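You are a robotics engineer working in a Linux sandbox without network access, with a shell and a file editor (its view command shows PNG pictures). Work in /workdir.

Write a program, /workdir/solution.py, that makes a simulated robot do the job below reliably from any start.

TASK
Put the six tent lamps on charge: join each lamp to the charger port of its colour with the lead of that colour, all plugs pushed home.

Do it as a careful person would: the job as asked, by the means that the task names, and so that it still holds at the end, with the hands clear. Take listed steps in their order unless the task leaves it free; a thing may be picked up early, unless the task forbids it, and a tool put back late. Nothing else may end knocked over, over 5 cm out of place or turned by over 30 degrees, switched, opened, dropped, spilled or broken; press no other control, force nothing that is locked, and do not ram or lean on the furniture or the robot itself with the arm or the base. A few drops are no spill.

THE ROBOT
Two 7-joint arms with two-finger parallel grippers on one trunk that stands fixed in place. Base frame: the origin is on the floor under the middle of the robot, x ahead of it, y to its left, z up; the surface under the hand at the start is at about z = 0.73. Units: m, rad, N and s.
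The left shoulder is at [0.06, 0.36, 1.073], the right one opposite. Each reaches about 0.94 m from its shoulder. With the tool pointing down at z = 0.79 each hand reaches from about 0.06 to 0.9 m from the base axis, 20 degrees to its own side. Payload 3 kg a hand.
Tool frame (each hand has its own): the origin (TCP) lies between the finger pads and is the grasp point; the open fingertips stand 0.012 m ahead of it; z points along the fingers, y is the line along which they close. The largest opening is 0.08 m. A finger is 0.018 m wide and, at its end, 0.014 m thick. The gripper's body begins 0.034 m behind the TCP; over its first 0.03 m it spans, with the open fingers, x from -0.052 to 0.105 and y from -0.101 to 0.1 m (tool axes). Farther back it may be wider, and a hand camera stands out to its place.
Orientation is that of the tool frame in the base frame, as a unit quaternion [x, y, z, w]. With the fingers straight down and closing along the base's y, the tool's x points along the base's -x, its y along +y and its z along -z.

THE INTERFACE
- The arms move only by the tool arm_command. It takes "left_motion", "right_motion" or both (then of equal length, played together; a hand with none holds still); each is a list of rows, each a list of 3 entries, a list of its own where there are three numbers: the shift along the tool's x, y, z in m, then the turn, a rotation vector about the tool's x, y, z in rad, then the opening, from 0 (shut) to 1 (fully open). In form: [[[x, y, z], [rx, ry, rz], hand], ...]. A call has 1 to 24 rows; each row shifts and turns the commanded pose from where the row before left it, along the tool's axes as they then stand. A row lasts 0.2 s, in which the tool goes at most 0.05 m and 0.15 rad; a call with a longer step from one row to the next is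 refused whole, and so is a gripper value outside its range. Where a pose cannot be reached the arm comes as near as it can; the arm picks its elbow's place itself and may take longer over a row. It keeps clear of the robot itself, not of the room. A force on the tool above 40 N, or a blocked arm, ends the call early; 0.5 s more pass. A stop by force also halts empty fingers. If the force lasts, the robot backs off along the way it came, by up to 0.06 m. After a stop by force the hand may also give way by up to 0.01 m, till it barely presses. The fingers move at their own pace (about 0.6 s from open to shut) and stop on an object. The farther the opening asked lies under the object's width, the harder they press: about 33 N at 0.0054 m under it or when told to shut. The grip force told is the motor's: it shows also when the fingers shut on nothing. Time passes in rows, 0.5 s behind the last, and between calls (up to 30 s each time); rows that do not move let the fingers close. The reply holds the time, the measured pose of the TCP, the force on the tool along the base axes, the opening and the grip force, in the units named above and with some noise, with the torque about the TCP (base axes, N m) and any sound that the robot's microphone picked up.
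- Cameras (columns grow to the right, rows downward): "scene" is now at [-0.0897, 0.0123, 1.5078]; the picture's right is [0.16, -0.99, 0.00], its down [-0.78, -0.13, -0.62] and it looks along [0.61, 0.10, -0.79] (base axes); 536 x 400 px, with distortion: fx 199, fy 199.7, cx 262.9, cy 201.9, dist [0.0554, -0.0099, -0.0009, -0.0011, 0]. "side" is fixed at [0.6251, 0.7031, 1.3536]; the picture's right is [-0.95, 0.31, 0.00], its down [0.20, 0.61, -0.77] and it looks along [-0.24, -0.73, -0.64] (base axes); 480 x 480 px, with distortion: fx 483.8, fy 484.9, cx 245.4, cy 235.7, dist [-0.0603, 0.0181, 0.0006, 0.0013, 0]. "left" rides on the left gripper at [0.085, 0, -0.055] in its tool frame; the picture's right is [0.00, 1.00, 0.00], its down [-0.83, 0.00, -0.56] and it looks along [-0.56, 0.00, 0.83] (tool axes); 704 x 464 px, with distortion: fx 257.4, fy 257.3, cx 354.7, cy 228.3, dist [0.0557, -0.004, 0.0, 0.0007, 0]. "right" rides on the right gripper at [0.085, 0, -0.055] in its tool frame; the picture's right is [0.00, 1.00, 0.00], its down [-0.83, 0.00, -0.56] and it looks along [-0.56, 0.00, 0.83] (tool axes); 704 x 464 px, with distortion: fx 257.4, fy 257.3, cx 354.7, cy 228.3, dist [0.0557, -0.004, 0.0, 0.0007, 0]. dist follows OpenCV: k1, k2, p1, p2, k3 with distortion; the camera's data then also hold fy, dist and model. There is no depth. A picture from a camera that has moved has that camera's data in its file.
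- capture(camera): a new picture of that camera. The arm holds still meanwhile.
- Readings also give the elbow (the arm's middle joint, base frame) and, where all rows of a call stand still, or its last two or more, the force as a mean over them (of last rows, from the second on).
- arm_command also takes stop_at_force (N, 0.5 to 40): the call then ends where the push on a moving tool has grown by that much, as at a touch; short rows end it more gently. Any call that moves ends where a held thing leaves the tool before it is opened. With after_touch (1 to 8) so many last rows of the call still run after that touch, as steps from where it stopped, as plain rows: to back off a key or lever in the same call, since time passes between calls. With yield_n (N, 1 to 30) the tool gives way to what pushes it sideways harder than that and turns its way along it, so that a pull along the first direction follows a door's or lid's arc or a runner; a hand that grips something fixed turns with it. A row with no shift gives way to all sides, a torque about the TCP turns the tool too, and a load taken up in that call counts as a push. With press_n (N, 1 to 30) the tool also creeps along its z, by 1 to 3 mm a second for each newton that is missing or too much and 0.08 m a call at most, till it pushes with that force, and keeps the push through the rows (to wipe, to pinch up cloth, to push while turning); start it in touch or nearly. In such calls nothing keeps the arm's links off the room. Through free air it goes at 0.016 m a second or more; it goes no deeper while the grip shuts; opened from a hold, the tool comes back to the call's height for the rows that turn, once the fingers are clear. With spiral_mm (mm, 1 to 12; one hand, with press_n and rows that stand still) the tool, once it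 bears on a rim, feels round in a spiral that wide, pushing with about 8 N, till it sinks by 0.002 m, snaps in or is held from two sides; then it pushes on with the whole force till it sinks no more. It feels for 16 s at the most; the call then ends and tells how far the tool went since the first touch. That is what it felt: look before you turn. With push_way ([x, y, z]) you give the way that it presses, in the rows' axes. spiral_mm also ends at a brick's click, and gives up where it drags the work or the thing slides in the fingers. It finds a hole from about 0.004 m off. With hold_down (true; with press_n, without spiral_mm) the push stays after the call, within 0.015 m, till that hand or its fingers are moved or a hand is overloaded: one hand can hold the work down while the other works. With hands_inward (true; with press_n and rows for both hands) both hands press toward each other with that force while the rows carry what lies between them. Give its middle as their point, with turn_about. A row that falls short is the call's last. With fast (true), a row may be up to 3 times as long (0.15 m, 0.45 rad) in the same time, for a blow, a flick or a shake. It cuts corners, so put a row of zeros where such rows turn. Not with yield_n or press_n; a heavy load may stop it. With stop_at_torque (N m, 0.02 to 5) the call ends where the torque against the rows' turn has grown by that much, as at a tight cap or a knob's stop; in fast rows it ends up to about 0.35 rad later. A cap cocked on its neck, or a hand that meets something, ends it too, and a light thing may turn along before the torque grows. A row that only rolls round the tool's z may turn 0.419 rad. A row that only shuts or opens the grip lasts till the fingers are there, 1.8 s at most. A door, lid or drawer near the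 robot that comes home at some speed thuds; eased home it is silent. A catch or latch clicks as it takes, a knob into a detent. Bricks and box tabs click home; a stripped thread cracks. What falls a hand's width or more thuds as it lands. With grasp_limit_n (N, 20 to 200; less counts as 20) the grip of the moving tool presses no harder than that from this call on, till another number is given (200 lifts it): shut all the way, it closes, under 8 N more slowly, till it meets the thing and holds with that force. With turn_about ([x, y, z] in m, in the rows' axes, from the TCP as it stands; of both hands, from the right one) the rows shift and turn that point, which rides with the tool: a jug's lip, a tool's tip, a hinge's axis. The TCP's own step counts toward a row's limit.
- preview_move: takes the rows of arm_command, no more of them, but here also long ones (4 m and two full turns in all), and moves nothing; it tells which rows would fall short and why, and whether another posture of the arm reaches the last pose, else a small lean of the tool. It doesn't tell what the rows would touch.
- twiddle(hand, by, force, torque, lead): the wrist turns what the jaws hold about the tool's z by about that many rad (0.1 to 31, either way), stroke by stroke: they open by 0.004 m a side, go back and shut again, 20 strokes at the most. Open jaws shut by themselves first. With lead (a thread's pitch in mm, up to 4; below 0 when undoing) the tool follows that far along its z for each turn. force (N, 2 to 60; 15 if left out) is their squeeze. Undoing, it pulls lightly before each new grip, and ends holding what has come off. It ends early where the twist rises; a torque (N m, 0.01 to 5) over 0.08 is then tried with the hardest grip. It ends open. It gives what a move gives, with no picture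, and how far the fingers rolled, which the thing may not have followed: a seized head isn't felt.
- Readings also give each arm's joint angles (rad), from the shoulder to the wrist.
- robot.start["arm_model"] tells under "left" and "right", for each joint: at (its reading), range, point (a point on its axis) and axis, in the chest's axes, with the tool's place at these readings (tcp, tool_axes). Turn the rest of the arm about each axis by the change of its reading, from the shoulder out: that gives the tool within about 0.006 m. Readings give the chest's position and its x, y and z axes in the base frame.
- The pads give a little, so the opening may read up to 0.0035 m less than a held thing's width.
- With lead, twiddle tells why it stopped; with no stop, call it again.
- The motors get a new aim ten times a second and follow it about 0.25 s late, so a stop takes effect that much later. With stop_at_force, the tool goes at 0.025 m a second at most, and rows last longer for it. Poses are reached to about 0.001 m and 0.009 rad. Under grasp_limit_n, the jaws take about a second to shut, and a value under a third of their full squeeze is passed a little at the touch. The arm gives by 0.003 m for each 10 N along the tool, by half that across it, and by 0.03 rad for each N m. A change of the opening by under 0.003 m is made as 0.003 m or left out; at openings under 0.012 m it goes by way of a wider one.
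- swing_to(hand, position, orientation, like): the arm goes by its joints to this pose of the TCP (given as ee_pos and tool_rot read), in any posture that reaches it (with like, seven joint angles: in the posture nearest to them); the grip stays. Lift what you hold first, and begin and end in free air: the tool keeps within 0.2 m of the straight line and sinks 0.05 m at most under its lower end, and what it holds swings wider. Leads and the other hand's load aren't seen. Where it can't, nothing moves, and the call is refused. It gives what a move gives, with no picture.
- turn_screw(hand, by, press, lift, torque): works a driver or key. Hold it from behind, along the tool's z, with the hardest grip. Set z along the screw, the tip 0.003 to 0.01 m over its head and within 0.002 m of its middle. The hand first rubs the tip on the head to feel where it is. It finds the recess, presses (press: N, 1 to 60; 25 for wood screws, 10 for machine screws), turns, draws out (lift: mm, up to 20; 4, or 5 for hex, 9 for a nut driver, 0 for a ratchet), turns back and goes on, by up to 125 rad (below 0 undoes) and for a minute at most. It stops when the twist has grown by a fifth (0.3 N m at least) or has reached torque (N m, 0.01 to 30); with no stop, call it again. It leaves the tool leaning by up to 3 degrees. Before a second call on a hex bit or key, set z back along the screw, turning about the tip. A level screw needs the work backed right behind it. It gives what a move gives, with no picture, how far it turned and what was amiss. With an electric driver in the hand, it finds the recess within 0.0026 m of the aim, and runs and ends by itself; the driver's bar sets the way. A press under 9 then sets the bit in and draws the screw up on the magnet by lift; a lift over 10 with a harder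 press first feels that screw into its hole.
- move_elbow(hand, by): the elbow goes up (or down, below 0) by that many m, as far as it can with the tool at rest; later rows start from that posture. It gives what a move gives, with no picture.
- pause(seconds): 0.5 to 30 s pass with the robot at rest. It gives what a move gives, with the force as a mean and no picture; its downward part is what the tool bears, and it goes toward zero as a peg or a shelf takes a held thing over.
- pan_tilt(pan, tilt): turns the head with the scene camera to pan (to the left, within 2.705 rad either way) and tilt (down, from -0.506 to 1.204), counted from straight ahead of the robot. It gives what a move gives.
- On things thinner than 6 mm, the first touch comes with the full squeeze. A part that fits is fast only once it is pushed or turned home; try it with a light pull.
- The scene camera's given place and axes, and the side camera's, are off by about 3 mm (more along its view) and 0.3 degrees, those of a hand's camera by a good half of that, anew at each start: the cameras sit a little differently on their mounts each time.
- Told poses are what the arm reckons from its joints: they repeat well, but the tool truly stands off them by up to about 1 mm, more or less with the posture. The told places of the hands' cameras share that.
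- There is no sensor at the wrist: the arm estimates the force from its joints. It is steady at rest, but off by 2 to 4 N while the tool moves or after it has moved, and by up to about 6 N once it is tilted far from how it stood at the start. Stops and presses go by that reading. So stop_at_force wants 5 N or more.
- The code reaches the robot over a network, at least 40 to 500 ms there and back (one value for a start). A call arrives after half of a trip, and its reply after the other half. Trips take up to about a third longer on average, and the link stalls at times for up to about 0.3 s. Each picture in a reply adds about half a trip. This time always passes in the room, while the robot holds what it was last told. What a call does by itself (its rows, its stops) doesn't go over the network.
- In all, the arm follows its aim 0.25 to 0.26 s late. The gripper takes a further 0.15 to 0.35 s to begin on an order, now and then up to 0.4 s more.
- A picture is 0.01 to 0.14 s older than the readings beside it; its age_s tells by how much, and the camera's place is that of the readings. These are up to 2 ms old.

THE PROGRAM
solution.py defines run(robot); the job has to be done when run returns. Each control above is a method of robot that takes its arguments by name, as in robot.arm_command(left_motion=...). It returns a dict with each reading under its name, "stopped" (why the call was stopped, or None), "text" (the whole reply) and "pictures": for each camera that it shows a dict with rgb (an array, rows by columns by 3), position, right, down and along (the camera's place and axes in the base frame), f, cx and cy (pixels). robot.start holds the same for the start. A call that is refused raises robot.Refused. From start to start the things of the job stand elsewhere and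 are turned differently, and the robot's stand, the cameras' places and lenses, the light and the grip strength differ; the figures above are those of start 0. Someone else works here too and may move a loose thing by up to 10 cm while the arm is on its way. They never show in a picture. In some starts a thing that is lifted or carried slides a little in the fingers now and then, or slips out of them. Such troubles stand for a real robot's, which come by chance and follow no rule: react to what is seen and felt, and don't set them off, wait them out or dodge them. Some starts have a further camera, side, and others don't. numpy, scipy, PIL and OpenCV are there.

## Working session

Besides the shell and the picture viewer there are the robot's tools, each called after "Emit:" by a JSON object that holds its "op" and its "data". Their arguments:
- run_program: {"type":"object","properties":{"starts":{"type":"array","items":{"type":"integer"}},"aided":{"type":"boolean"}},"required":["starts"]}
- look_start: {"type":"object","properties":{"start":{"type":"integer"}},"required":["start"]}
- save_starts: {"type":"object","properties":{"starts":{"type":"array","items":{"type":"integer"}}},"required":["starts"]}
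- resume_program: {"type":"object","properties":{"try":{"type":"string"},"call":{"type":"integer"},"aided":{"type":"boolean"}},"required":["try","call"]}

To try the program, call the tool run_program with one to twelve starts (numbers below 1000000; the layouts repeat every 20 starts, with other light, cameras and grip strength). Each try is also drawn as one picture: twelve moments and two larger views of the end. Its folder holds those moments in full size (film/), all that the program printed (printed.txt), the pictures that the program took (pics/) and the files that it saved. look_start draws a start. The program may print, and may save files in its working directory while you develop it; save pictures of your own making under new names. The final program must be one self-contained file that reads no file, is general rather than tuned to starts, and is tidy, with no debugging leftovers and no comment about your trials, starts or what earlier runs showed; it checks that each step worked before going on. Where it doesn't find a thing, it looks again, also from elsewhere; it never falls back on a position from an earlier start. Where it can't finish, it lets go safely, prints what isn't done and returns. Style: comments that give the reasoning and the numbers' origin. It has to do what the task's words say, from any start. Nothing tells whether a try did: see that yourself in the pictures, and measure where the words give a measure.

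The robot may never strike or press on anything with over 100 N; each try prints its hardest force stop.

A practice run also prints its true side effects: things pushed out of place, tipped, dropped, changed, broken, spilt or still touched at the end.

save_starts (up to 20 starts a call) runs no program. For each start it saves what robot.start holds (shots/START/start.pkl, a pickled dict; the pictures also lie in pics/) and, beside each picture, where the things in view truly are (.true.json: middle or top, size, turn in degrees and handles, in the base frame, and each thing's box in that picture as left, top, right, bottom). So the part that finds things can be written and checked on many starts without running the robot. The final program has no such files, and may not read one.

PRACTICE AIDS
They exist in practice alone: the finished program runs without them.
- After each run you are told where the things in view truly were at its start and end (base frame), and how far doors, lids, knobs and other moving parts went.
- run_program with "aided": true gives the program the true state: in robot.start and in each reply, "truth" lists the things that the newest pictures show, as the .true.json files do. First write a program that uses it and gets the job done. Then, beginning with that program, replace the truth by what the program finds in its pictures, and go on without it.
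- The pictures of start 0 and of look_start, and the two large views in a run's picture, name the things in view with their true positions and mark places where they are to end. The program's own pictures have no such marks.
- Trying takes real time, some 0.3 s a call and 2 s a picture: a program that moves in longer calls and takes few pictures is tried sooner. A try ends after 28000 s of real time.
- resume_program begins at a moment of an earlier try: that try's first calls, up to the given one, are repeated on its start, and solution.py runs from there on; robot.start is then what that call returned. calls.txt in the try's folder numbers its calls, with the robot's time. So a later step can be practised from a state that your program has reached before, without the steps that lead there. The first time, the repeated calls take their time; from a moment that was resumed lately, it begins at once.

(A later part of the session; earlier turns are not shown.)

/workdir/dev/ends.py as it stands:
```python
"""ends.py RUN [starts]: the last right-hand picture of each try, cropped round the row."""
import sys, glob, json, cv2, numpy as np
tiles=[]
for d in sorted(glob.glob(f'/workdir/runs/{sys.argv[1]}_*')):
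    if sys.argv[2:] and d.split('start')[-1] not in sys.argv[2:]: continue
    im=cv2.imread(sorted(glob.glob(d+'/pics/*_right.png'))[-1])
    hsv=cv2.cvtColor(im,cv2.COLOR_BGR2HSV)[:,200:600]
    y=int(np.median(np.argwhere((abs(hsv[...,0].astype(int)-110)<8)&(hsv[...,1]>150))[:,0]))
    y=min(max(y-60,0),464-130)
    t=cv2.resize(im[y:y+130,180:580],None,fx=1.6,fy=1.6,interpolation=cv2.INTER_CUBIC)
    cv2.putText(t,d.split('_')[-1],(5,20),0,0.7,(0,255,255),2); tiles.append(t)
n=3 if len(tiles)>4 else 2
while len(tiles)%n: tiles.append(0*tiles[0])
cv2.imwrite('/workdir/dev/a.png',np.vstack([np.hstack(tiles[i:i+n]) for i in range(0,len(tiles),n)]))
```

View /workdir/dev/b.png

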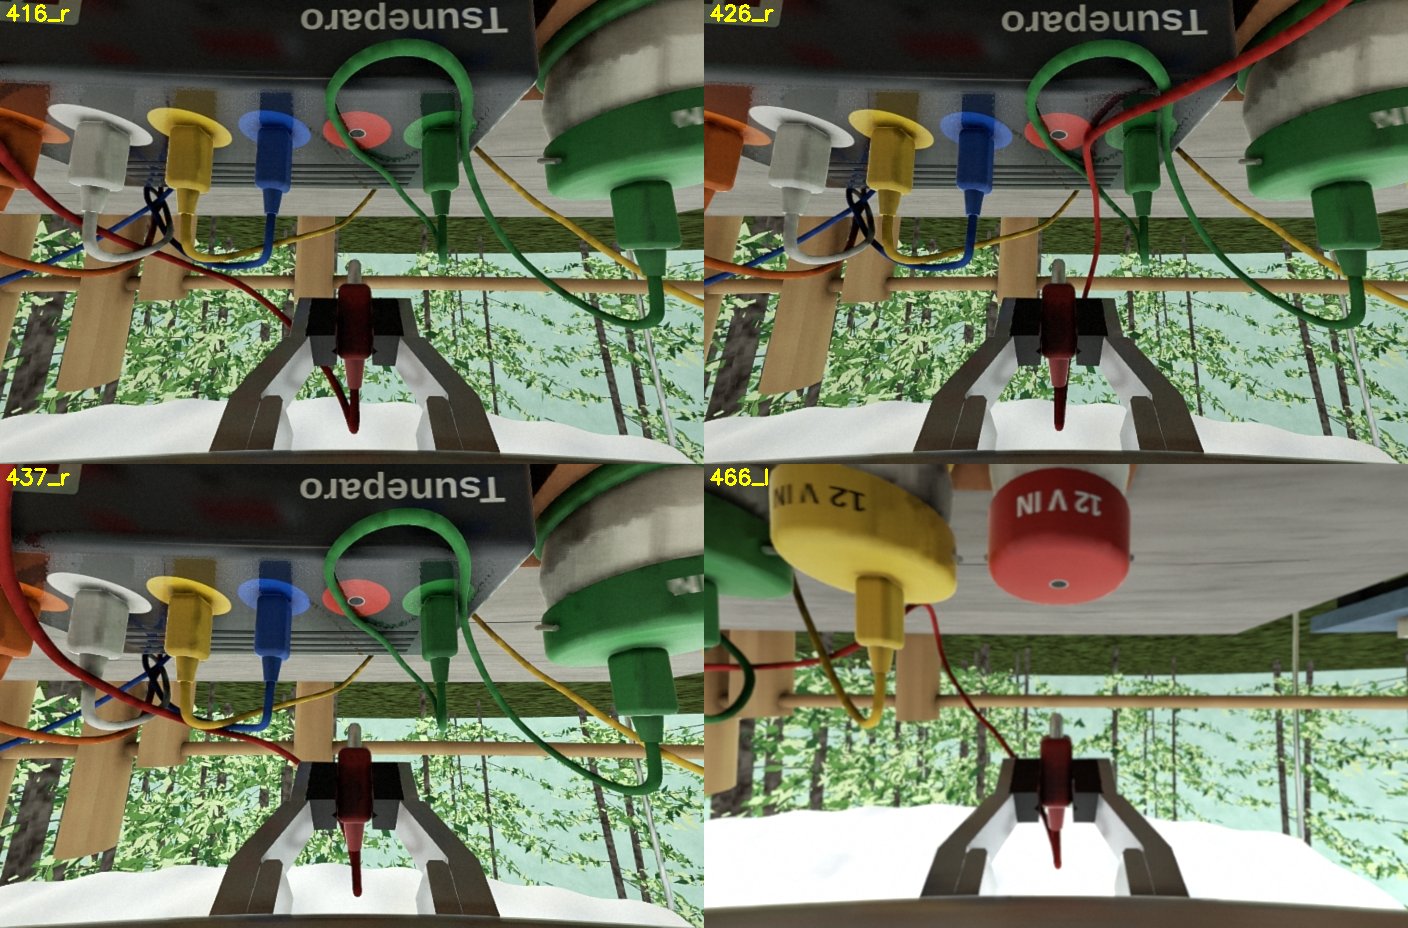

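View /workdir/dev/a.png

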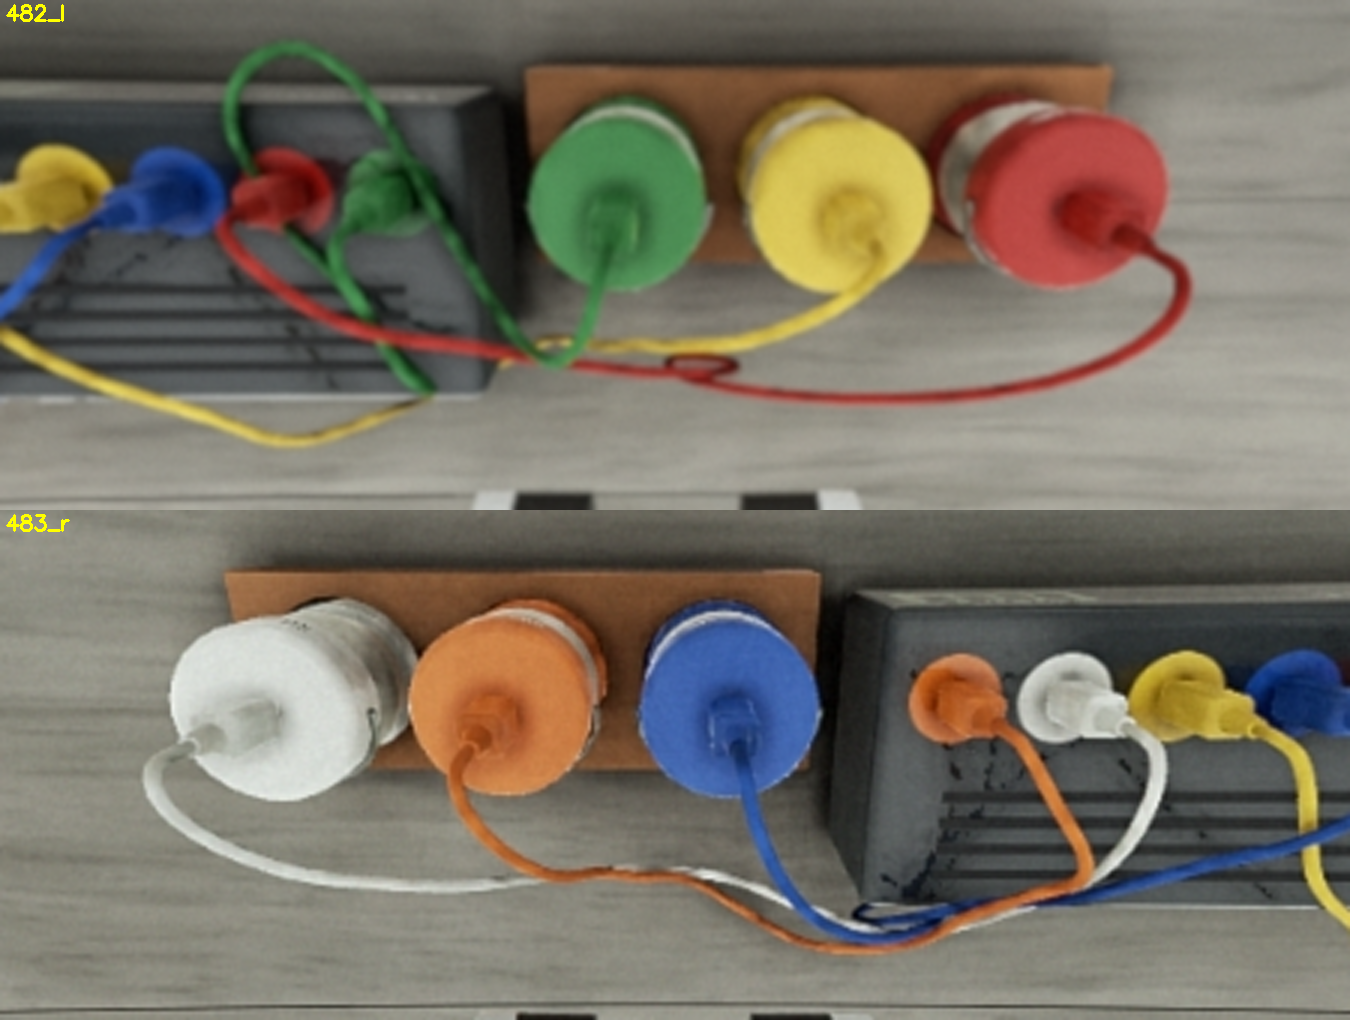

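```bash
cd /workdir && cat src/h_planner.py
```

```text
# ----------------------------------------------------------------------------------------------------------- choosing

# All steps are rated on one scale. Taking a free plug costs about 1. A step that only prepares another one costs 1.5
# more, and what is likely to fail (a cable under a finger, a repeat of a failure) about 3 more. What may disturb other
# leads or put one over the table's edge costs 4 to 6 more. The marks on that scale:
EASY = 2.5          # up to here, no preparing step could be cheaper
POOR = 9            # from here on, look from elsewhere before making the step
STUCK = 11          # from here on, leave a half-joined lead and begin another one
HOPELESS = 16       # from here on, don't try


def cheapest(options):
    return min(options, key=lambda option: option.cost, default=None)


def least_cost(options):
    return min((option.cost for option in options), default=np.inf)


class Planner:
    """Rates the steps that could be made on a map of the table. An option names its step, its hand, the hole that it
    serves (key) and the place where it begins (at)."""

    def __init__(self, rig, scene):
        self.rig, self.scene = rig, scene
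        self.tried = []                                       # options not to repeat on a lead that has not moved
        self.spots = {colour: [] for colour in COLOURS}       # where each lead's free plug has been laid

    def strain(self, hand, pose):
        """A cost for poses near the ends of the arm's reach, or with the wrist turned far outward."""
        stretch = self.rig.stretch(hand, pose)
        if not FOLDED + 0.005 < stretch < REACH:
            return np.inf
        return (ramp(stretch, 0.55, REACH) + ramp(-stretch, -0.3, -FOLDED)
                + 1.5 * ramp(SIDE[hand] * pose[3], 100 * DEG, 140 * DEG))

    def hole_strain(self, hand, key):
        return self.strain(hand, upright(USUAL_HOLD, self.scene.holes[key] - PIN * UP))

    def taking(self, point, yaw, key):
        """The least strain with which a hand could take a plug from here to its hole."""
        return min(self.strain(hand, plug_grasp(hand, point, yaw, LEANS[1])) + self.hole_strain(hand, key)
                   for hand in SIDE)

    def history(self, hand, key, point):
        """A cost for trying this lead again within a finger's width of the same place; half for the other hand."""
        return sum(3 if hand == earlier.hand else 1.5 for earlier in self.tried
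                   if earlier.key[1] == key[1] and np.linalg.norm((earlier.at - point)[:2]) < 0.015)

    def plug_options(self, table, plugs, key):
        """Ways to take a plug: straight down on it, or along the table from in front of its pin, which pushes a
        neighbouring plug back out of the way."""
        leads, others, blocks = table.leads(), table.leads(without=key[1]), self.scene.blocks()
        lumps = table.lumps(leads)
        cables = leads * (cv2.dilate(lumps, np.ones((5, 5), np.uint8)) < 0.3)
        for plug, run_up in itertools.product(plugs, (0, RUN_UP)):
            # The open fingers stand 10 to 24 mm to each side. A cable is in the way only under their tips, a plug
            # under their slanting sides too, and anything that lies on the plug would be gripped with it.
            landing = plug.point + run_up * heading(plug.yaw)
            clutter = (5 * table.share(leads, landing, plug.yaw, (-0.01, 0.006), (0.0115, 0.025))
                       + 8 * table.share(lumps, landing, plug.yaw, (-0.02, 0.013), (0.0115, 0.026))
                       + 10 * table.share(others, plug.point, plug.yaw, (-RELIEF, BODY - 0.002), (0, 0.006)))
            if run_up:      # sliding fingers would sweep cables along, and could get another lead's plug between them
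                clutter += (0.7 + 10 * table.share(cables, plug.point, plug.yaw, (-0.01, run_up), (0.008, 0.025))
                            + 15 * table.share(lumps * others, plug.point, plug.yaw, (-0.01, run_up), (0, 0.025)))
            partner = next((other.point for other in plugs if other is not plug), plug.point)
            for hand, lean in itertools.product(SIDE, LEANS):
                grasps = [plug_grasp(hand, point, plug.yaw, lean) for point in (plug.point, landing)]
                gap = min(room(grasp, blocks) for grasp in grasps)
                if gap > CLEARANCE:
                    cost = (max(self.strain(hand, grasp) for grasp in grasps) + self.hole_strain(hand, key)
                            + self.history(hand, key, landing) + clutter + 2 * (1 - plug.quality)
                            + LEANS[0] - lean + 0.5 * ramp(-gap, -0.025, 0))
                    yield Record(cost=cost, step='connect', hand=hand, key=key, at=landing, plug=plug, lean=lean,
                                 run_up=run_up, partner=partner)

    def rake_options(self, table, plugs, key):
        """Ways to push a plug into the open, square to its cable and 16 to 41 mm behind its strain relief, where the
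        cable is stiff enough to take the plug along."""
        plan, leads, blocks = table.plan, table.leads(), self.scene.blocks()
        others = ndimage.binary_dilation(table.others(key[1]), iterations=8).astype(np.float32)
        for plug, (point, yaw), side in itertools.product(plugs, table.cable_points(key[1]), (1, -1)):
            forward = heading(plug.yaw)
            behind, aside = (plug.point - point) @ forward, np.cross(forward, plug.point - point)[2]
            if not 0.04 < behind < 0.065 or abs(aside) > 0.3 * behind:
                continue
            way = plug.yaw + wrapped(2 * (yaw - plug.yaw)) / 2 + side * np.pi / 2
            start = point - RAKE_GAP * heading(way)
            clutter = 20 * table.share(leads, start - 0.005 * heading(way), way, (-0.006, 0.006), (0, 0.015))
            for far in (0.04, 0.06, 0.08, 0.1, 0.12):
                # The plug turns as on a radius of 0.3 m, and the lead's bend, 0.18 m behind it, follows by half. The
                # cable between them would shove along whatever lies in the strip that it sweeps.
                end, turn = plug.point + far * heading(way), plug.yaw + side * far / 0.3
                stroke = np.linspace(0, (far + 0.015) * heading(way), 12)
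                swept = plug.point + np.linspace(PIN_TIP * forward + stroke, -0.18 * forward + stroke / 2, 15)
                partners = [other.point - plug.point for other in plugs if other is not plug]
                shoved = plan.sample(others, swept).max() + any(
                    to @ heading(way) > 0 and np.linalg.norm(to) < far + 0.04 for to in partners)
                cost = (1.5 + clutter + 3 * far + min(self.taking(end, turn, key), POOR) + 4 * shoved
                        + 6 * ramp(-plan.at(table.inland, end), -0.08, -0.03))
                if cost > HOPELESS - 4:
                    continue
                cost += 4 * ramp(-room(plug_grasp('left', end, turn, LEANS[0]), blocks), -0.03, 0.01)
                for hand in SIDE:
                    pose = tips_at(hand, start, way + np.pi, AWAY)
                    if hand_gap(pose, blocks, 0) > CLEARANCE:
                        effort = self.strain(hand, pose) + self.history(hand, key, point) + 0.2 * abs(pose[3])
                        yield Record(cost=cost + effort, step='rake', hand=hand, key=key, at=point, way=way, far=far)

    def cable_options(self, table, plugs, key):
        """Ways to lift a lead by its cable, which may run through the jaws up to 58 degrees askew. The plugs then
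        land less surely than a raked one, so this costs 2 more than a rake. Only the 30 best are kept.

        By or right behind a plug, the lead hangs and lands at full length. That costs 5 more: it is for a lead that
        lies over the row with little else to get at."""
        leads, blocks, rated = table.leads(), self.scene.blocks(), []
        for point, yaw in table.cable_points(key[1]) + [(np.append(plug.point[:2], TABLE), plug.yaw) for plug in plugs]:
            # The shorter of the two hanging ends is at least as long as the way to the nearest plug.
            shorter = min((np.linalg.norm(point - plug.point) - RELIEF for plug in plugs), default=0.02)
            second_strand = table.share(leads, point, yaw, (-0.005, 0.005), (0.005, 0.012))
            for askew in np.radians([0, 25, -25, 42, -42, 58, -58]):
                clutter = 8 * (second_strand + table.share(leads, point, yaw + askew, (-0.007, 0.007), (0.011, 0.029)))
                for hand, turn, pitch in itertools.product(SIDE, (0, np.pi), (-12 * DEG, AWAY)):
                    grasp = tips_at(hand, point - 0.0005 * UP, yaw + askew + turn, pitch)       # just on the table
                    cost = (3.5 + self.strain(hand, grasp) + self.history(hand, key, point) + clutter
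                            + 1.2 * askew ** 2 + 0.2 * abs(grasp[3]) + 0.5 * abs(pitch)
                            + 0.5 * ramp(-shorter, -0.2, 0) + 5 * (shorter < 0.01))
                    rated.append(Record(cost=cost, step='move_lead', hand=hand, key=key, at=point, grasp=grasp,
                                        length=CABLE_LENGTH - shorter))
        rated = sorted((option for option in rated if np.isfinite(option.cost)), key=lambda option: option.cost)
        gaps = ((hand_gap(option.grasp, blocks, CABLE_OPENING), option) for option in rated)
        for gap, option in itertools.islice((pair for pair in gaps if pair[0] > CLEARANCE), 30):
            option.cost += ramp(-gap, -0.02, 0)
            yield option

    def first_end_options(self, table, colour):
        """Ways to begin a lead. Its port comes first: the heavy charger holds the lead while the other end is fetched,
        where a lamp could be pulled over. A lead that lies under others would drag them along, so it waits.

        Where leads are woven, one has to come out from under. Its bend stays a hook, so the best plug is one from
        which more than half of the lead lies bare; moving it by the cable is the worst. From the middle of a weave it
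        leaves the others apart, while from its end it drags along leads that can knot with each other."""
        key, plugs, lie = ('port', colour), table.plugs(colour, 2), table.lie(colour)
        options = list(self.plug_options(table, plugs, key))
        if lie.covered:
            dragged = table.touching([colour])
            chained = len(table.touching(dragged) - dragged)
            for option in options:
                option.cost += (3 * ramp(-lie.bare_from(option.plug.point), -0.6, -0.4) + 1.5 * chained
                                + self.way_out(option, lie).cost)
        if least_cost(options) > EASY:
            for option in itertools.chain(self.rake_options(table, plugs, key), self.cable_options(table, plugs, key)):
                option.cost += 2 * lie.touched + 4 * bool(lie.covered)
                options.append(option)
        laying = {hand: self.free_spot(table, colour, hand).cost for hand in {option.hand for option in options}}
        for option in options:
            option.cost += (1.5 + 0.5 * lie.covered) * bool(lie.covered) + laying[option.hand]
        return options

    def second_end_options(self, table, key):
        """Ways to finish a lead. Another one that lies across it would be carried onto the lamps. Laying it again is
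        two extra steps, and grows dearer with each time that it has been laid."""
        plugs, covered = table.plugs(key[1], 1), bool(table.lie(key[1]).covered)
        options = list(self.plug_options(table, plugs, key))
        for option in options:
            option.cost += 6 * covered
        if key[0] == 'lamp':
            port = self.scene.holes[mate(key)]
            for hand in SIDE:
                cost = (3 + 1.5 * len(self.spots[key[1]]) + self.hole_strain(hand, mate(key))
                        + self.history(hand, key, port))
                options.append(Record(cost=cost, step='lay_again', hand=hand, key=mate(key), at=port,
                                      partner=plugs[0].point if plugs else port))
        return options

    def next_step(self, table):
        """The cheapest step, or None. A lead with one end plugged in is finished first, as it lies on top."""
        holes, filled = self.scene.holes, self.scene.filled
        wanted = [key for key in HOLES if key not in filled and key in holes and mate(key) in holes]
        options = [option for key in wanted if mate(key) in filled for option in self.second_end_options(table, key)]
        if least_cost(options) > STUCK:
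            options = [option for key in wanted if key[0] == 'port' and mate(key) not in filled
                       for option in self.first_end_options(table, key[1])]
        return cheapest(option for option in options if option.cost < HOPELESS)

    def way_out(self, option, lie):
        """The place to which a covered lead is drawn before it is lifted: along the middle of the strip between the
        table's edge and the row, away from its other plug, and by its whole length if the hand can reach so far."""
        middle = self.scene.middle
        for far in np.linspace(0.42, 0, 8):
            point = np.array([np.clip(lie.centre[0], middle[0] - 0.19, middle[0] - 0.13),
                              option.partner[1] + np.copysign(far, lie.centre[1] - option.partner[1]), TABLE + 0.1])
            if abs(point[1] - middle[1]) < 0.55 and self.rig.stretch(option.hand, pose_at(point - HANG)) < REACH - 0.02:
                break
        return Record(cost=8 * (0.42 - far), point=point)

    def free_spot(self, table, colour, hand):
        """A place for this hand to lay a plug, from which either hand can take it to its lamp.

        About 0.2 m before the port leaves the leaning hand room beside the row. The spot lies well to one side: from
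        straight in front, the cable would loop over the hand and hang across its own hole. The cable draws the plug
        about 25 mm toward the port. A side and a place that have been used for this lead count against it.

        A lead that has been laid twice in vain may have a knot in it, so every second laying from then on allows for
        one. Such a lead has no slack to loop, and reaches far enough from the row only straight in front."""
        port, blocks, crowd, spots = self.scene.holes['port', colour], self.scene.blocks(), table.crowd(colour), []
        knot = KNOT * (len(self.spots[colour]) in (2, 4, 6))
        asides = (0.04,) if knot else (0.13, 0.155, 0.18)
        for ahead, aside, side in itertools.product((0.19, 0.205, 0.22), asides, (1, -1)):
            point, yaw = np.array([port[0] - ahead, port[1] + side * aside, LYING]), np.arctan2(side * aside, -ahead)
            lying = point - 0.025 * heading(yaw)
            used = sum(2 * (earlier.side == side) + (np.linalg.norm(point - earlier.point) < 0.04)
                       for earlier in self.spots[colour])
            cost = (min(self.taking(lying, yaw, ('lamp', colour)), 5)
                    + min(self.strain(hand, pose_at(point - HANG + 0.03 * UP)), 3)
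                    + 1.5 * ramp(-room(plug_grasp(hand, lying, yaw, LEANS[1]), blocks), -0.04, 0)
                    + 2 * ramp(-table.plan.at(table.inland, point), -0.055, -0.015)
                    + 10 * table.plan.at(crowd, lying) + 0.7 * used + 3 * abs(aside - 0.15))
            spots.append(Record(cost=cost, point=point, yaw=yaw, side=side, knot=knot))
        return cheapest(spots)

    def free_line(self, table, colour, hand, length):
        """The ends of a line for this hand to lay a whole lead along, its plugs toward the middle.

        The plugs land up to 45 mm to either side of it. At 0.175 m before the row that leaves room for the palm
        beside the row, and keeps the lead from sliding over the table's edge."""
        crowd, origin = table.crowd(colour), np.append(self.scene.middle[:2] - [0.175, 0], TABLE)

        def cost(points):       # other leads matter most at the end where the plugs land
            grasp = plug_grasp(hand, points[0], -SIDE[hand] * np.pi / 2, LEANS[0])
            busy = np.average(table.plan.sample(crowd, points), weights=range(len(points), 0, -1))
            return 10 * busy + min(self.strain(hand, grasp), 3)

        line = min((origin + SIDE[hand] * np.linspace([0, start, 0], [0, start + length, 0], 8)
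                    for start in (0.08, 0.12, 0.04, 0.16, 0.0, 0.2, -0.04)), key=cost)
        return line[0], line[-1]
```

```bash
cd /workdir && cat src/a_head.py src/c_holes.py src/g_scene.py
```

```text
"""Put six tent lamps on charge: join each lamp to the charger port of its colour with the lead of that colour.

The two hand cameras find the twelve holes and are calibrated on them. Then the table is mapped from above before
every step, and the cheapest of these steps is made:

    connect      take a lying plug and push it into its port or, if the other end is in, into its lamp
    rake         push a plug that lies too near the charger out into the open
    move_lead    lift a lead by its cable and lay it out, where neither plug can be reached
    lay_again    unplug a lead whose free end can't be taken, and lay it anew
    press_again  push once more on a plug that may not be home

A step checks itself by sight, by the width of the jaws, by touch and by the snap of the latch. If a check fails, the
hand puts down what it holds, and the next map decides how to go on.

Units are m, rad and N. The robot's figures come from its description and its arm model. The sizes and colours of
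leads, lamps and charger are measured on the parts; their places all come from the pictures.
"""
import functools
import itertools
from types import SimpleNamespace as Record

import cv2
import numpy as np
from scipy import ndimage, optimize, spatial
from scipy.spatial.transform import Rotation


# ----------------------------------------------------------------------------------------------------------- geometry

DEG = np.pi / 180
UP = np.array([0.0, 0.0, 1.0])
DOWN = np.diag([-1.0, 1.0, -1.0])       # the tool's axes with the fingers straight down
TABLE = 0.73                            # height of the table top, from the robot's description


def turned(vector):
    return Rotation.from_rotvec(vector).as_matrix()


def heading(angle):
    return np.array([np.cos(angle), np.sin(angle), 0.0])


def wrapped(angle):
    return (angle + np.pi) % (2 * np.pi) - np.pi


def ramp(value, low, high):
    """0 up to low, 1 from high on, and a straight line between."""
    return np.clip((value - low) / (high - low), 0.0, 1.0)


def box_corners(xs, ys, zs):
    return np.array(list(itertools.product(xs, ys, zs)), float)


def pose_at(point, yaw=0.0, pitch=0.0):
    """A pose is x, y, z, yaw, pitch, roll. With all angles zero the fingers point down and close along y. Pitch above
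    zero swings the fingertips toward the camera's side. Yaw is not wrapped, so a straight blend of two poses never
    turns the wrist through its stop."""
    return np.array([*point, yaw, pitch, 0.0], float)


def axes(pose):
    return Rotation.from_euler('ZXY', pose[[3, 5, 4]]).as_matrix() @ DOWN


def shifted(pose, shift):
    return pose + np.r_[shift, 0.0, 0.0, 0.0]


def blend(first, last, step=0.045):
    """Poses from first (left out) to last, a little closer together than the 0.05 m and 0.15 rad that a row may go.
    Under a roll, yaw and pitch are no longer square to each other; the two small terms allow for that."""
    change = last - first
    yaw, pitch, roll = abs(change[3:])
    turn = np.linalg.norm(change[3:]) + 0.4 * (min(yaw, roll) + abs(np.sin(last[5] + first[5])) * min(yaw, pitch))
    count = max(1, int(np.ceil(max(np.linalg.norm(change[:3]) / step, turn / 0.14) - 1e-9)))
    return [first + change * (i + 1) / count for i in range(count)]


# ------------------------------------------------------------------------------------------------------------ colours

# Hue (degrees) and chroma of the five paints, measured against the grey of the table.
PAINT = {'red': (0, 0.85), 'orange': (31, 1.0), 'yellow': (55, 0.88), 'green': (137, 0.6), 'blue': (222, 1.05)}
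COLOURS = (*PAINT, 'white')


def table_grey(view):
    """The white balance. The table is most of what lies 15 degrees or more under the horizon and is neither black
    nor coloured; paint and floor are more than a third saturated."""
    rows, columns = np.indices(view.clear.shape)[:, ::4, ::4]
    rays = np.dstack([(np.dstack([columns, rows]) - view.centre) / view.focal, np.ones(rows.shape)]) @ view.rows
    pixels = view.rgb[::4, ::4][(view.clear[::4, ::4] > 0) & (rays[..., 2] < -0.25)]
    high, low = pixels.max(1), pixels.min(1)
    pale = pixels[(high - low < 0.33 * high) & (high > 60)]
    return np.median(pale if len(pale) > 200 else pixels, axis=0).astype(np.float32)


def paint_layers(rgb, grey, light=1.0):
    """How much each pixel (0 to 1) shows each colour; light is the table's local brightness.

    Half of a paint's chroma counts in full, as a cable is only 3 px wide and blurs into the table. The ramps begin
    above the table's grain and the camera's noise."""
    relative = (rgb / grey).astype(np.float32)
    hue, saturation, value = np.moveaxis(cv2.cvtColor(relative, cv2.COLOR_RGB2HSV), -1, 0)
    away = np.array([np.abs((hue - own + 180) % 360 - 180) for own, _ in PAINT.values()])
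    nearest = np.where(away.min(0) < 40, away.argmin(0), -1)
    chroma = saturation * value / light
    layers = {name: (nearest == i) * ramp(chroma / full, 0.17, 0.5) * ramp(saturation, 0.15, 0.25)
              for i, (name, (_, full)) in enumerate(PAINT.items())}
    # White is about 1.5 times as bright as the table, unless the sensor clips before that.
    top = np.minimum(1.5, 252 / (grey.max() * light))
    layers['white'] = (ramp(relative.min(-1) / light, 1 + 0.2 * (top - 1), 1 + 0.7 * (top - 1))
                       * (1 - ramp(saturation, 0.17, 0.25)))
    return {name: layer.astype(np.float32) for name, layer in layers.items()}


# -------------------------------------------------------------------------------------------------------------- holes

# The height of the face round a hole, and the radius of the painted disc on it. A hole's key is (kind, colour).
FACE = {'port': TABLE + 0.069, 'lamp': TABLE + 0.094}
DISC = {'port': 0.0145, 'lamp': 0.026}
HOLES = [(kind, colour) for colour in COLOURS for kind in FACE]


def mate(key):
    """The hole for the other end of the same lead."""
    return 'lamp' if key[0] == 'port' else 'port', key[1]


def circle(radius, count=16):
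    return radius * np.array([heading(angle) for angle in np.arange(count) * 2 * np.pi / count])


def find_holes(view, grey):
    """Open holes in sight: a dark dot in an evenly painted disc. Gives {key: pixel}."""
    level = (FACE['port'] + FACE['lamp']) / 2
    reach = np.clip(4 * (view.position[2] - level), 0.01, 0.42)     # flatter than 1 in 4, a view shows no dot
    plan = Plan(view.position - reach, view.position + reach)
    rgb, seen = view.warp(plan.points(level))
    # A dot is darker than all of a ring 7 mm from its middle, which a line or an edge is not.
    bright = plan.blurred(rgb.max(-1), 0.001)
    ring = cv2.circle(np.zeros((15, 15), np.uint8), (7, 7), 7, 1, 1)
    depth = 1 - bright / np.maximum(cv2.erode(bright, ring), 1)
    peaks = (depth > 0.15) & (depth == cv2.dilate(depth, np.ones((9, 9), np.uint8))) & seen
    found = {}
    for index, kind in itertools.product(np.argwhere(peaks), DISC):
        centre = view.on_plane(view.project(np.append(plan.place(index), level)), FACE[kind])
        colour, score = rate_disc(view, grey, centre, kind)
        if score > found.get((kind, colour), (0,))[0]:
            found[kind, colour] = (score, dot_centre(view, centre))
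    return {key: view.project(point) for key, (_, point) in found.items()}


def rate_disc(view, grey, centre, kind):
    """The colour of the disc round a dot, and how well it fits this kind of hole (0 if not at all). It is probed on
    three rings: beside the dot, well inside the rim and well outside it."""
    colours, visible = view.warp(centre + np.array([circle(r) for r in (0.007, 0.72 * DISC[kind], 1.25 * DISC[kind])]))
    if not visible[0].all() or visible.mean() < 0.75:
        return None, 0
    paint = np.median(colours[0], axis=0)
    alike = np.linalg.norm(colours - paint, axis=-1) < 0.17 * np.linalg.norm(paint)     # shading stays within this
    inside, outside = alike[:2][visible[:2]].mean(), alike[2][visible[2]].mean()
    layers = paint_layers(paint[None, None], grey)
    colour = max(layers, key=lambda name: layers[name][0, 0])
    if kind == 'lamp':      # seen at a slant, it shows its painted side along half of its rim
        ends = outside < 0.6
    else:                   # a port has the charger's dark top round it
        ends = outside < 0.4 and ((colours[2] / grey).max(-1) < 1.1).mean() > 0.6
    return colour, inside - 0.5 * outside if inside > 0.85 and ends and layers[colour][0, 0] > 0.5 else 0


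def cable_beside(view, grey, port, colour):
    """Whether a cable of this colour crosses the dark ring round a port's disc. It then takes a tenth of it or more."""
    ring = view.warp(port + circle(1.25 * DISC['port'], 48)[None])[0]
    return paint_layers(ring, grey)[colour].mean() > 0.05


def dot_centre(view, point):
    """The middle of the dark dot near this point, to a fraction of a pixel: the centroid of what is darker than the
    paint, in a window twice the dot's size."""
    for _ in range(3):
        points = Plan(point - 0.0055, point + 0.0055, 0.00025).points(point[2])
        bright = view.warp(points)[0].sum(-1)
        inside = np.linalg.norm(points - point, axis=-1) < 0.0052
        weight = np.maximum(0.88 * np.percentile(bright[inside], 80) - bright, 0) * inside + 1e-9
        point = np.tensordot(weight, points, 2) / weight.sum()
    return point


def adjust(sightings):
    """Fit the holes and the errors of both cameras' mounts to sightings (view, key, pixel).

    The mounts are said to be off by about 1.5 mm and 0.003 rad, and a dot is found to half a pixel. Views with the
    wrist turned differently separate the mounts from the holes' places. Gives the holes and each hand's correction."""
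    agree = 0.012           # a third of the ports' spacing, and more than a mount can account for
    keys = sorted({key for _, key, _ in sightings})
    first = {}
    for key in keys:        # begin from the sighting that most others agree with
        places = np.array([view.on_plane(pixel, FACE[key[0]]) for view, k, pixel in sightings[::-1] if k == key])
        first[key] = places[(spatial.distance.cdist(places, places) < agree).sum(1).argmax()]
    sightings = [(view, key, pixel) for view, key, pixel in sightings
                 if np.linalg.norm(view.on_plane(pixel, FACE[key[0]]) - first[key]) < agree]
    views = {view for view, _, _ in sightings}
    spread = np.tile([0.0015] * 3 + [0.003] * 3, 2)

    def unpack(x):
        mounts = dict(zip(('left', 'right'), (x[:12] * spread).reshape(2, 6)))
        for view in views:
            view.remount(mounts[view.hand])
        return {key: first[key] + 0.001 * np.append(xy, 0) for key, xy in zip(keys, x[12:].reshape(-1, 2))}, mounts

    def misfit(x):
        holes, _ = unpack(x)
        return np.concatenate([x[:12]] + [(view.project(holes[key]) - pixel) / 0.5 for view, key, pixel in sightings])

    return unpack(optimize.least_squares(misfit, np.zeros(12 + 2 * len(keys)), loss='soft_l1', f_scale=2.0).x)


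# ------------------------------------------------------------------------------------------------------------ looking

class Scene:
    """What is known of the holes and the table, and the looks that keep it up to date."""

    def __init__(self, rig):
        self.rig = rig
        self.holes = {}             # key: the middle of the hole's mouth
        self.filled = set()         # the keys of the holes that have a plug in them
        self.middle = None          # of the charger's ports
        self.outline = None         # of the table
        self.grey = {}              # each hand camera's white balance, for views that show no table

    def look_from(self, middle, apart, height, yaw, pitch):
        """A picture from each hand, the cameras so far to either side of a point and so high over the table."""
        rig = self.rig
        places = {hand: [middle[0], middle[1] + side * apart, TABLE + height] for hand, side in SIDE.items()}
        rig.move_both({hand: [rig.in_reach(hand, camera_pose(place, SIDE[hand] * yaw, pitch))]
                       for hand, place in places.items()})
        return [rig.look(hand) for hand in SIDE]

    def look_down(self, shift=(-0.06, 0.0), apart=0.2):
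        """The cameras lean 34 degrees on the hands, so this pitch points them about straight down. From 0.34 m each
        shows its half of the table at 1.3 mm a pixel, with the fingertips still over the standing cables."""
        return self.look_from(self.middle[:2] + shift, apart, 0.34, 0, 32 * DEG)

    def look_at_row(self):
        """With less pitch the fingers hide none of the row."""
        return self.look_from(self.middle[:2] - [0.04, 0], 0.18, 0.33, 0, 14 * DEG)

    def find_row(self):
        """Find the twelve holes and the table, and calibrate the cameras on the holes. Gives views of the table."""
        views, sightings = [], []

        def survey(*where):
            for view in self.look_from(*where):
                views.append(view)
                sightings.extend((view, key, pixel) for key, pixel in find_holes(view, table_grey(view)).items())
            if sightings:
                self.holes, self.rig.mount = adjust(sightings)
            return [point for (kind, _), point in self.holes.items() if kind == 'port']

        # Search from the middle of the space that both arms reach, then from its corners.
        self.rig.opening = {hand: PLUG_OPENING for hand in SIDE}
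        for middle in ((0.6, 0.0), (0.45, 0.1), (0.72, -0.1), (0.72, 0.15), (0.45, -0.15)):
            ports = survey(middle, 0.2, 0.4, 0, 12 * DEG)
            if len(ports) >= 4:
                break
        must(len(ports) >= 4, 'the charger was not found')
        # Look once with the wrists turned, for the calibration; then from place to place till all are seen twice.
        middle = np.mean(ports, axis=0)[:2]
        survey(middle - [0.01, 0], 0.2, 0.32, 70 * DEG, 20 * DEG)
        for shift in ((-0.04, 0), (-0.08, 0.06), (-0.01, -0.06), (-0.08, -0.06), (-0.01, 0.06)):
            ports = survey(middle + shift, 0.18, 0.31, 0, 14 * DEG)
            if all(sum(seen == key for _, seen, _ in sightings) >= 2 for key in HOLES):
                break
        self.middle = np.mean(ports, axis=0)
        views += self.look_down()
        self.outline = table_outline(views, self.middle)
        self.grey = {view.hand: table_grey(view) for view in views[-2:]}
        return views[-2:]

    def review_holes(self, views):
        """A hole that shows open has no plug in it. One that shows elsewhere, by more than a view can err (3 mm) and
        by no more than someone may move a thing (0.1 m), has been moved."""
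        for view in views:
            for key, pixel in find_holes(view, table_grey(view)).items():
                point = view.on_plane(pixel, FACE[key[0]])
                off = np.linalg.norm(point - self.holes.get(key, point + UP))
                if key in self.filled and off < 0.003:
                    self.filled.remove(key)
                elif key not in self.filled and 0.006 < off < 0.12:
                    self.holes[key] = point

    def blocks(self):
        return row_blocks(self.holes, self.filled)

    def table_map(self, views):
        """From beyond the table's front edge to the row, and most of a lead's length past the outer lamps."""
        plan = Plan(self.middle - [0.34, 0.62, 0], self.middle + [0.04, 0.62, 0])
        return TableMap(views, self.blocks(), self.outline, plan)

    def close_up(self, hand, point):
        plan = Plan(point - 0.06, point + 0.06, 0.0005)
        return TableMap([self.rig.look(hand)], self.blocks(), self.outline, plan)

    def cable_shift(self, hand, colour, point):
        """From a point of a lead to where the hand sees its cable now: at most two cable widths. A point on a plug
        needs no such aim."""
        close_up = self.close_up(hand, point)
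        if close_up.plan.at(close_up.lumps(close_up.layers[colour]), point) > 0.5:
            return np.zeros(3)
        shifts = [seen - point for seen, _ in close_up.cable_points(colour)]
        must(any(np.linalg.norm(shift) < 0.008 for shift in shifts), 'the cable is not where it was')
        return min(shifts, key=np.linalg.norm)
```

```bash
cd /workdir && python3 dev/ends.py 053 && ls runs | cut -d_ -f1 | uniq -c | tail -16
```

```text
      1 038
      1 039
      1 040
      1 041
     12 042
     12 043
      1 044
      1 045
      1 046
     12 047
      1 048
      1 049
      1 050
      1 051
     12 052
     12 053
```

View /workdir/dev/a.png

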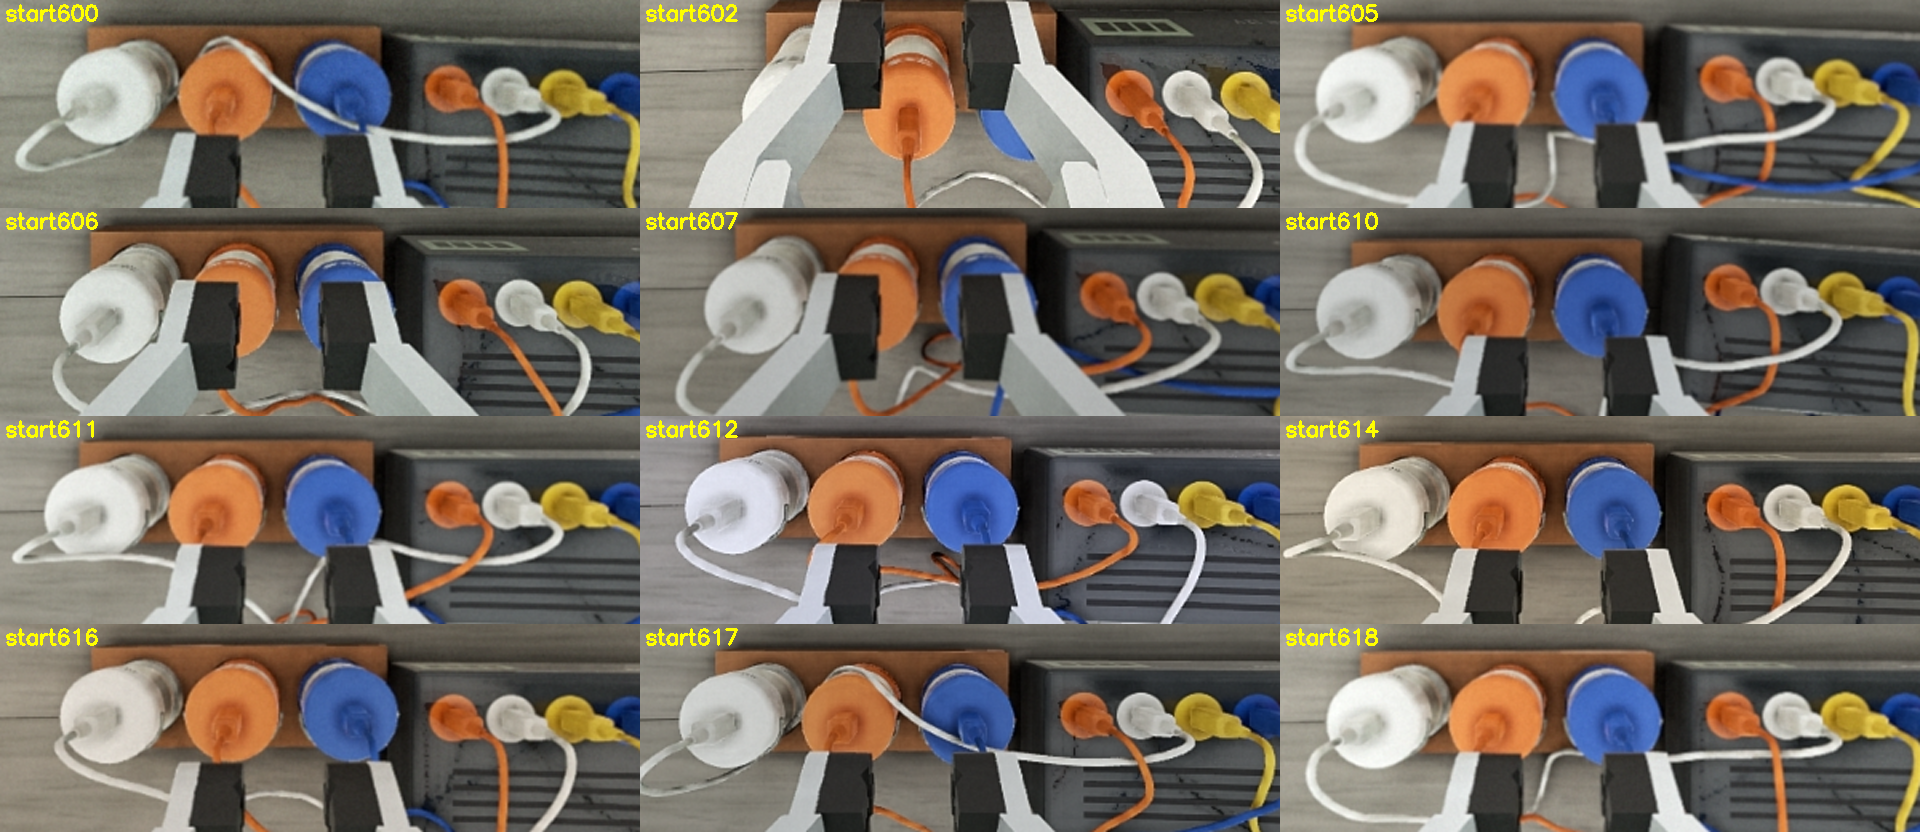

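```bash
cd /workdir && cat > dev/ends2.py <<'E'
import sys, glob, cv2, numpy as np
hand, idx, out = sys.argv[1], int(sys.argv[2]), sys.argv[3]
tiles=[]
for pat in sys.argv[4:]:
  for d in sorted(glob.glob(f'/workdir/runs/{pat}')):
    im=cv2.imread(sorted(glob.glob(d+f'/pics/*_{hand}.png'))[idx])
    hsv=cv2.cvtColor(im,cv2.COLOR_BGR2HSV)[:,100:600]
    y=int(np.median(np.argwhere((abs(hsv[...,0].astype(int)-110)<8)&(hsv[...,1]>150))[:,0]))
    y=min(max(y-60,0),464-130)
    t=im[y:y+130,130:400] if hand=='left' else cv2.resize(im[y:y+130,150:600],None,fx=2,fy=2,interpolation=cv2.INTER_CUBIC)
    t=t.copy(); cv2.putText(t,d.split('/')[-1].replace('start',''),(3,14),0,0.45,(0,255,255),1); tiles.append(t)
n=6 if hand=='left' else 1
while len(tiles)%n: tiles.append(0*tiles[0])
cv2.imwrite(out,np.vstack([np.hstack(tiles[i:i+n]) for i in range(0,len(tiles),n)]))
E
python3 dev/ends2.py right -2 dev/a.png 053_start602 052_start508; python3 dev/ends2.py left -2 dev/b.png '042_*' '043_*' '047_*' '052_*' '053_*'
```

```text
(no output)
```

View /workdir/dev/a.png

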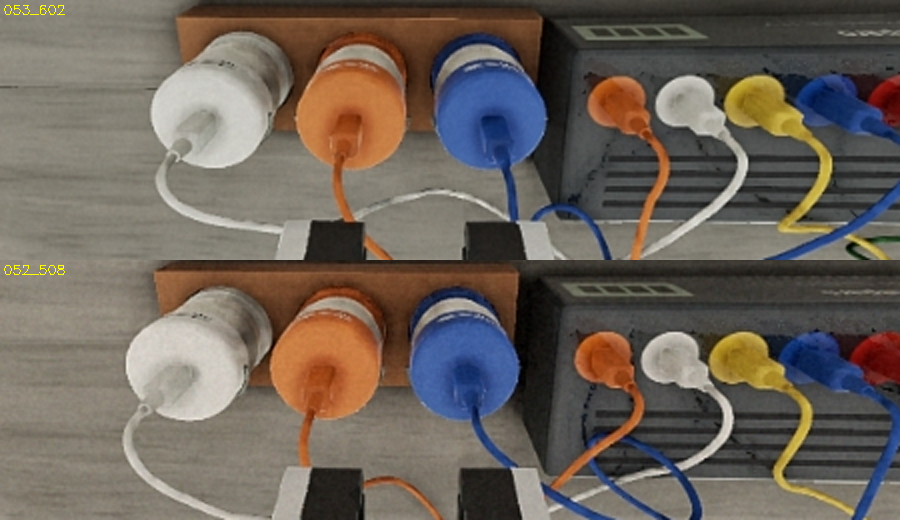

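View /workdir/dev/b.png

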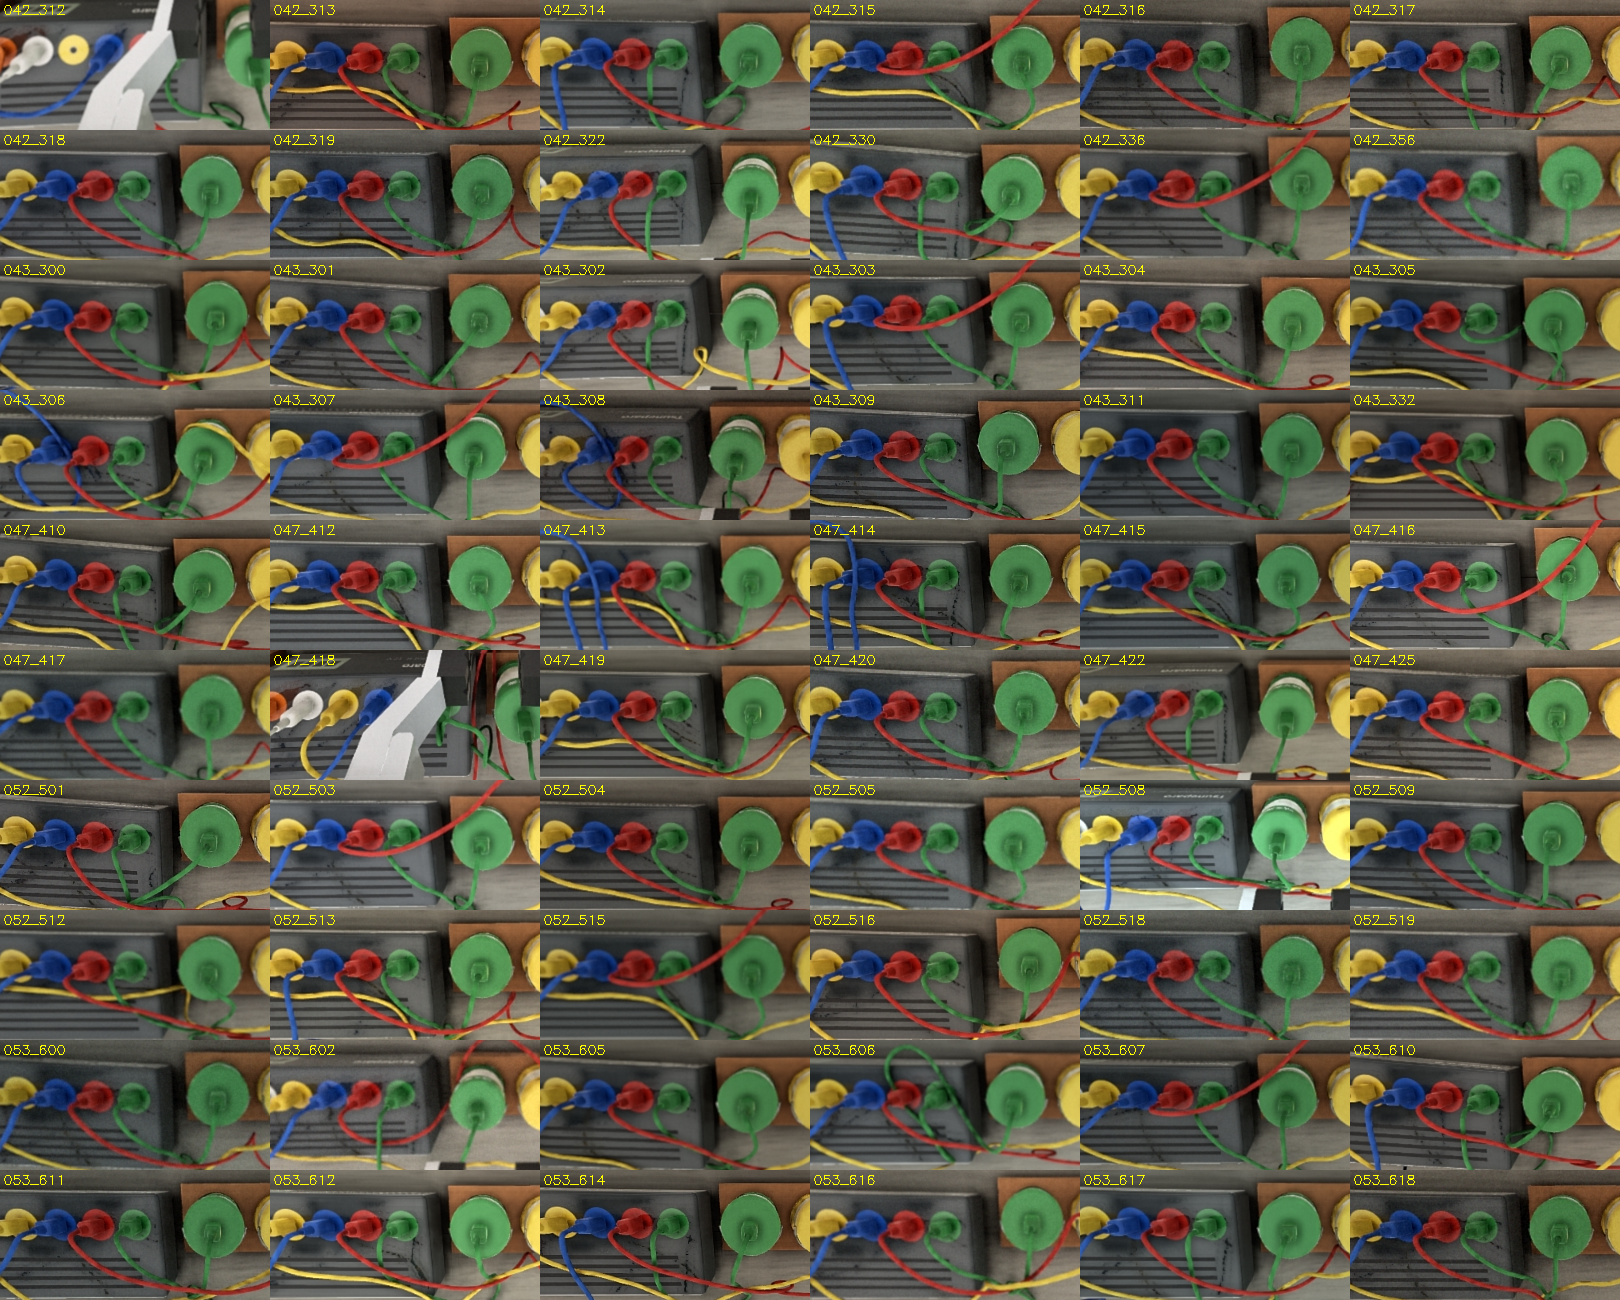

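```bash
cd /workdir && for d in runs/052_* runs/053_*; do cmp -s $d/solution.py solution.py || echo "DIFFERS $d"; n=$(grep -vc "All six" $d/printed.txt); [ $n -gt 0 ] && echo "$d $n"; done; cat runs/05[23]_*/printed.txt | sed 's/^[a-z]* lead: //' | sort | uniq -c; python3 -m py_compile solution.py && grep -n "^import\|^from" solution.py; grep -n -i -E "trial|start [0-9]|earlier run|todo|debug|pickle|imread|imwrite" solution.py
```

```text
runs/052_start504 1
runs/052_start505 2
runs/052_start509 3
runs/052_start512 9
runs/052_start513 2
runs/052_start515 3
runs/052_start519 1
runs/053_start607 1
runs/053_start612 2
     24 All six lamps are on charge.
     14 something is under the fingers
      1 the hand was held up
      1 the lamp was not felt
      1 the plug did not go home
      2 the plug is not between the fingers
      3 the plug is not where it was
      1 the port was not felt
      1 the rake was held up
18:import functools
19:import itertools
20:from types import SimpleNamespace as Record
22:import cv2
23:import numpy as np
24:from scipy import ndimage, optimize, spatial
25:from scipy.spatial.transform import Rotation
```

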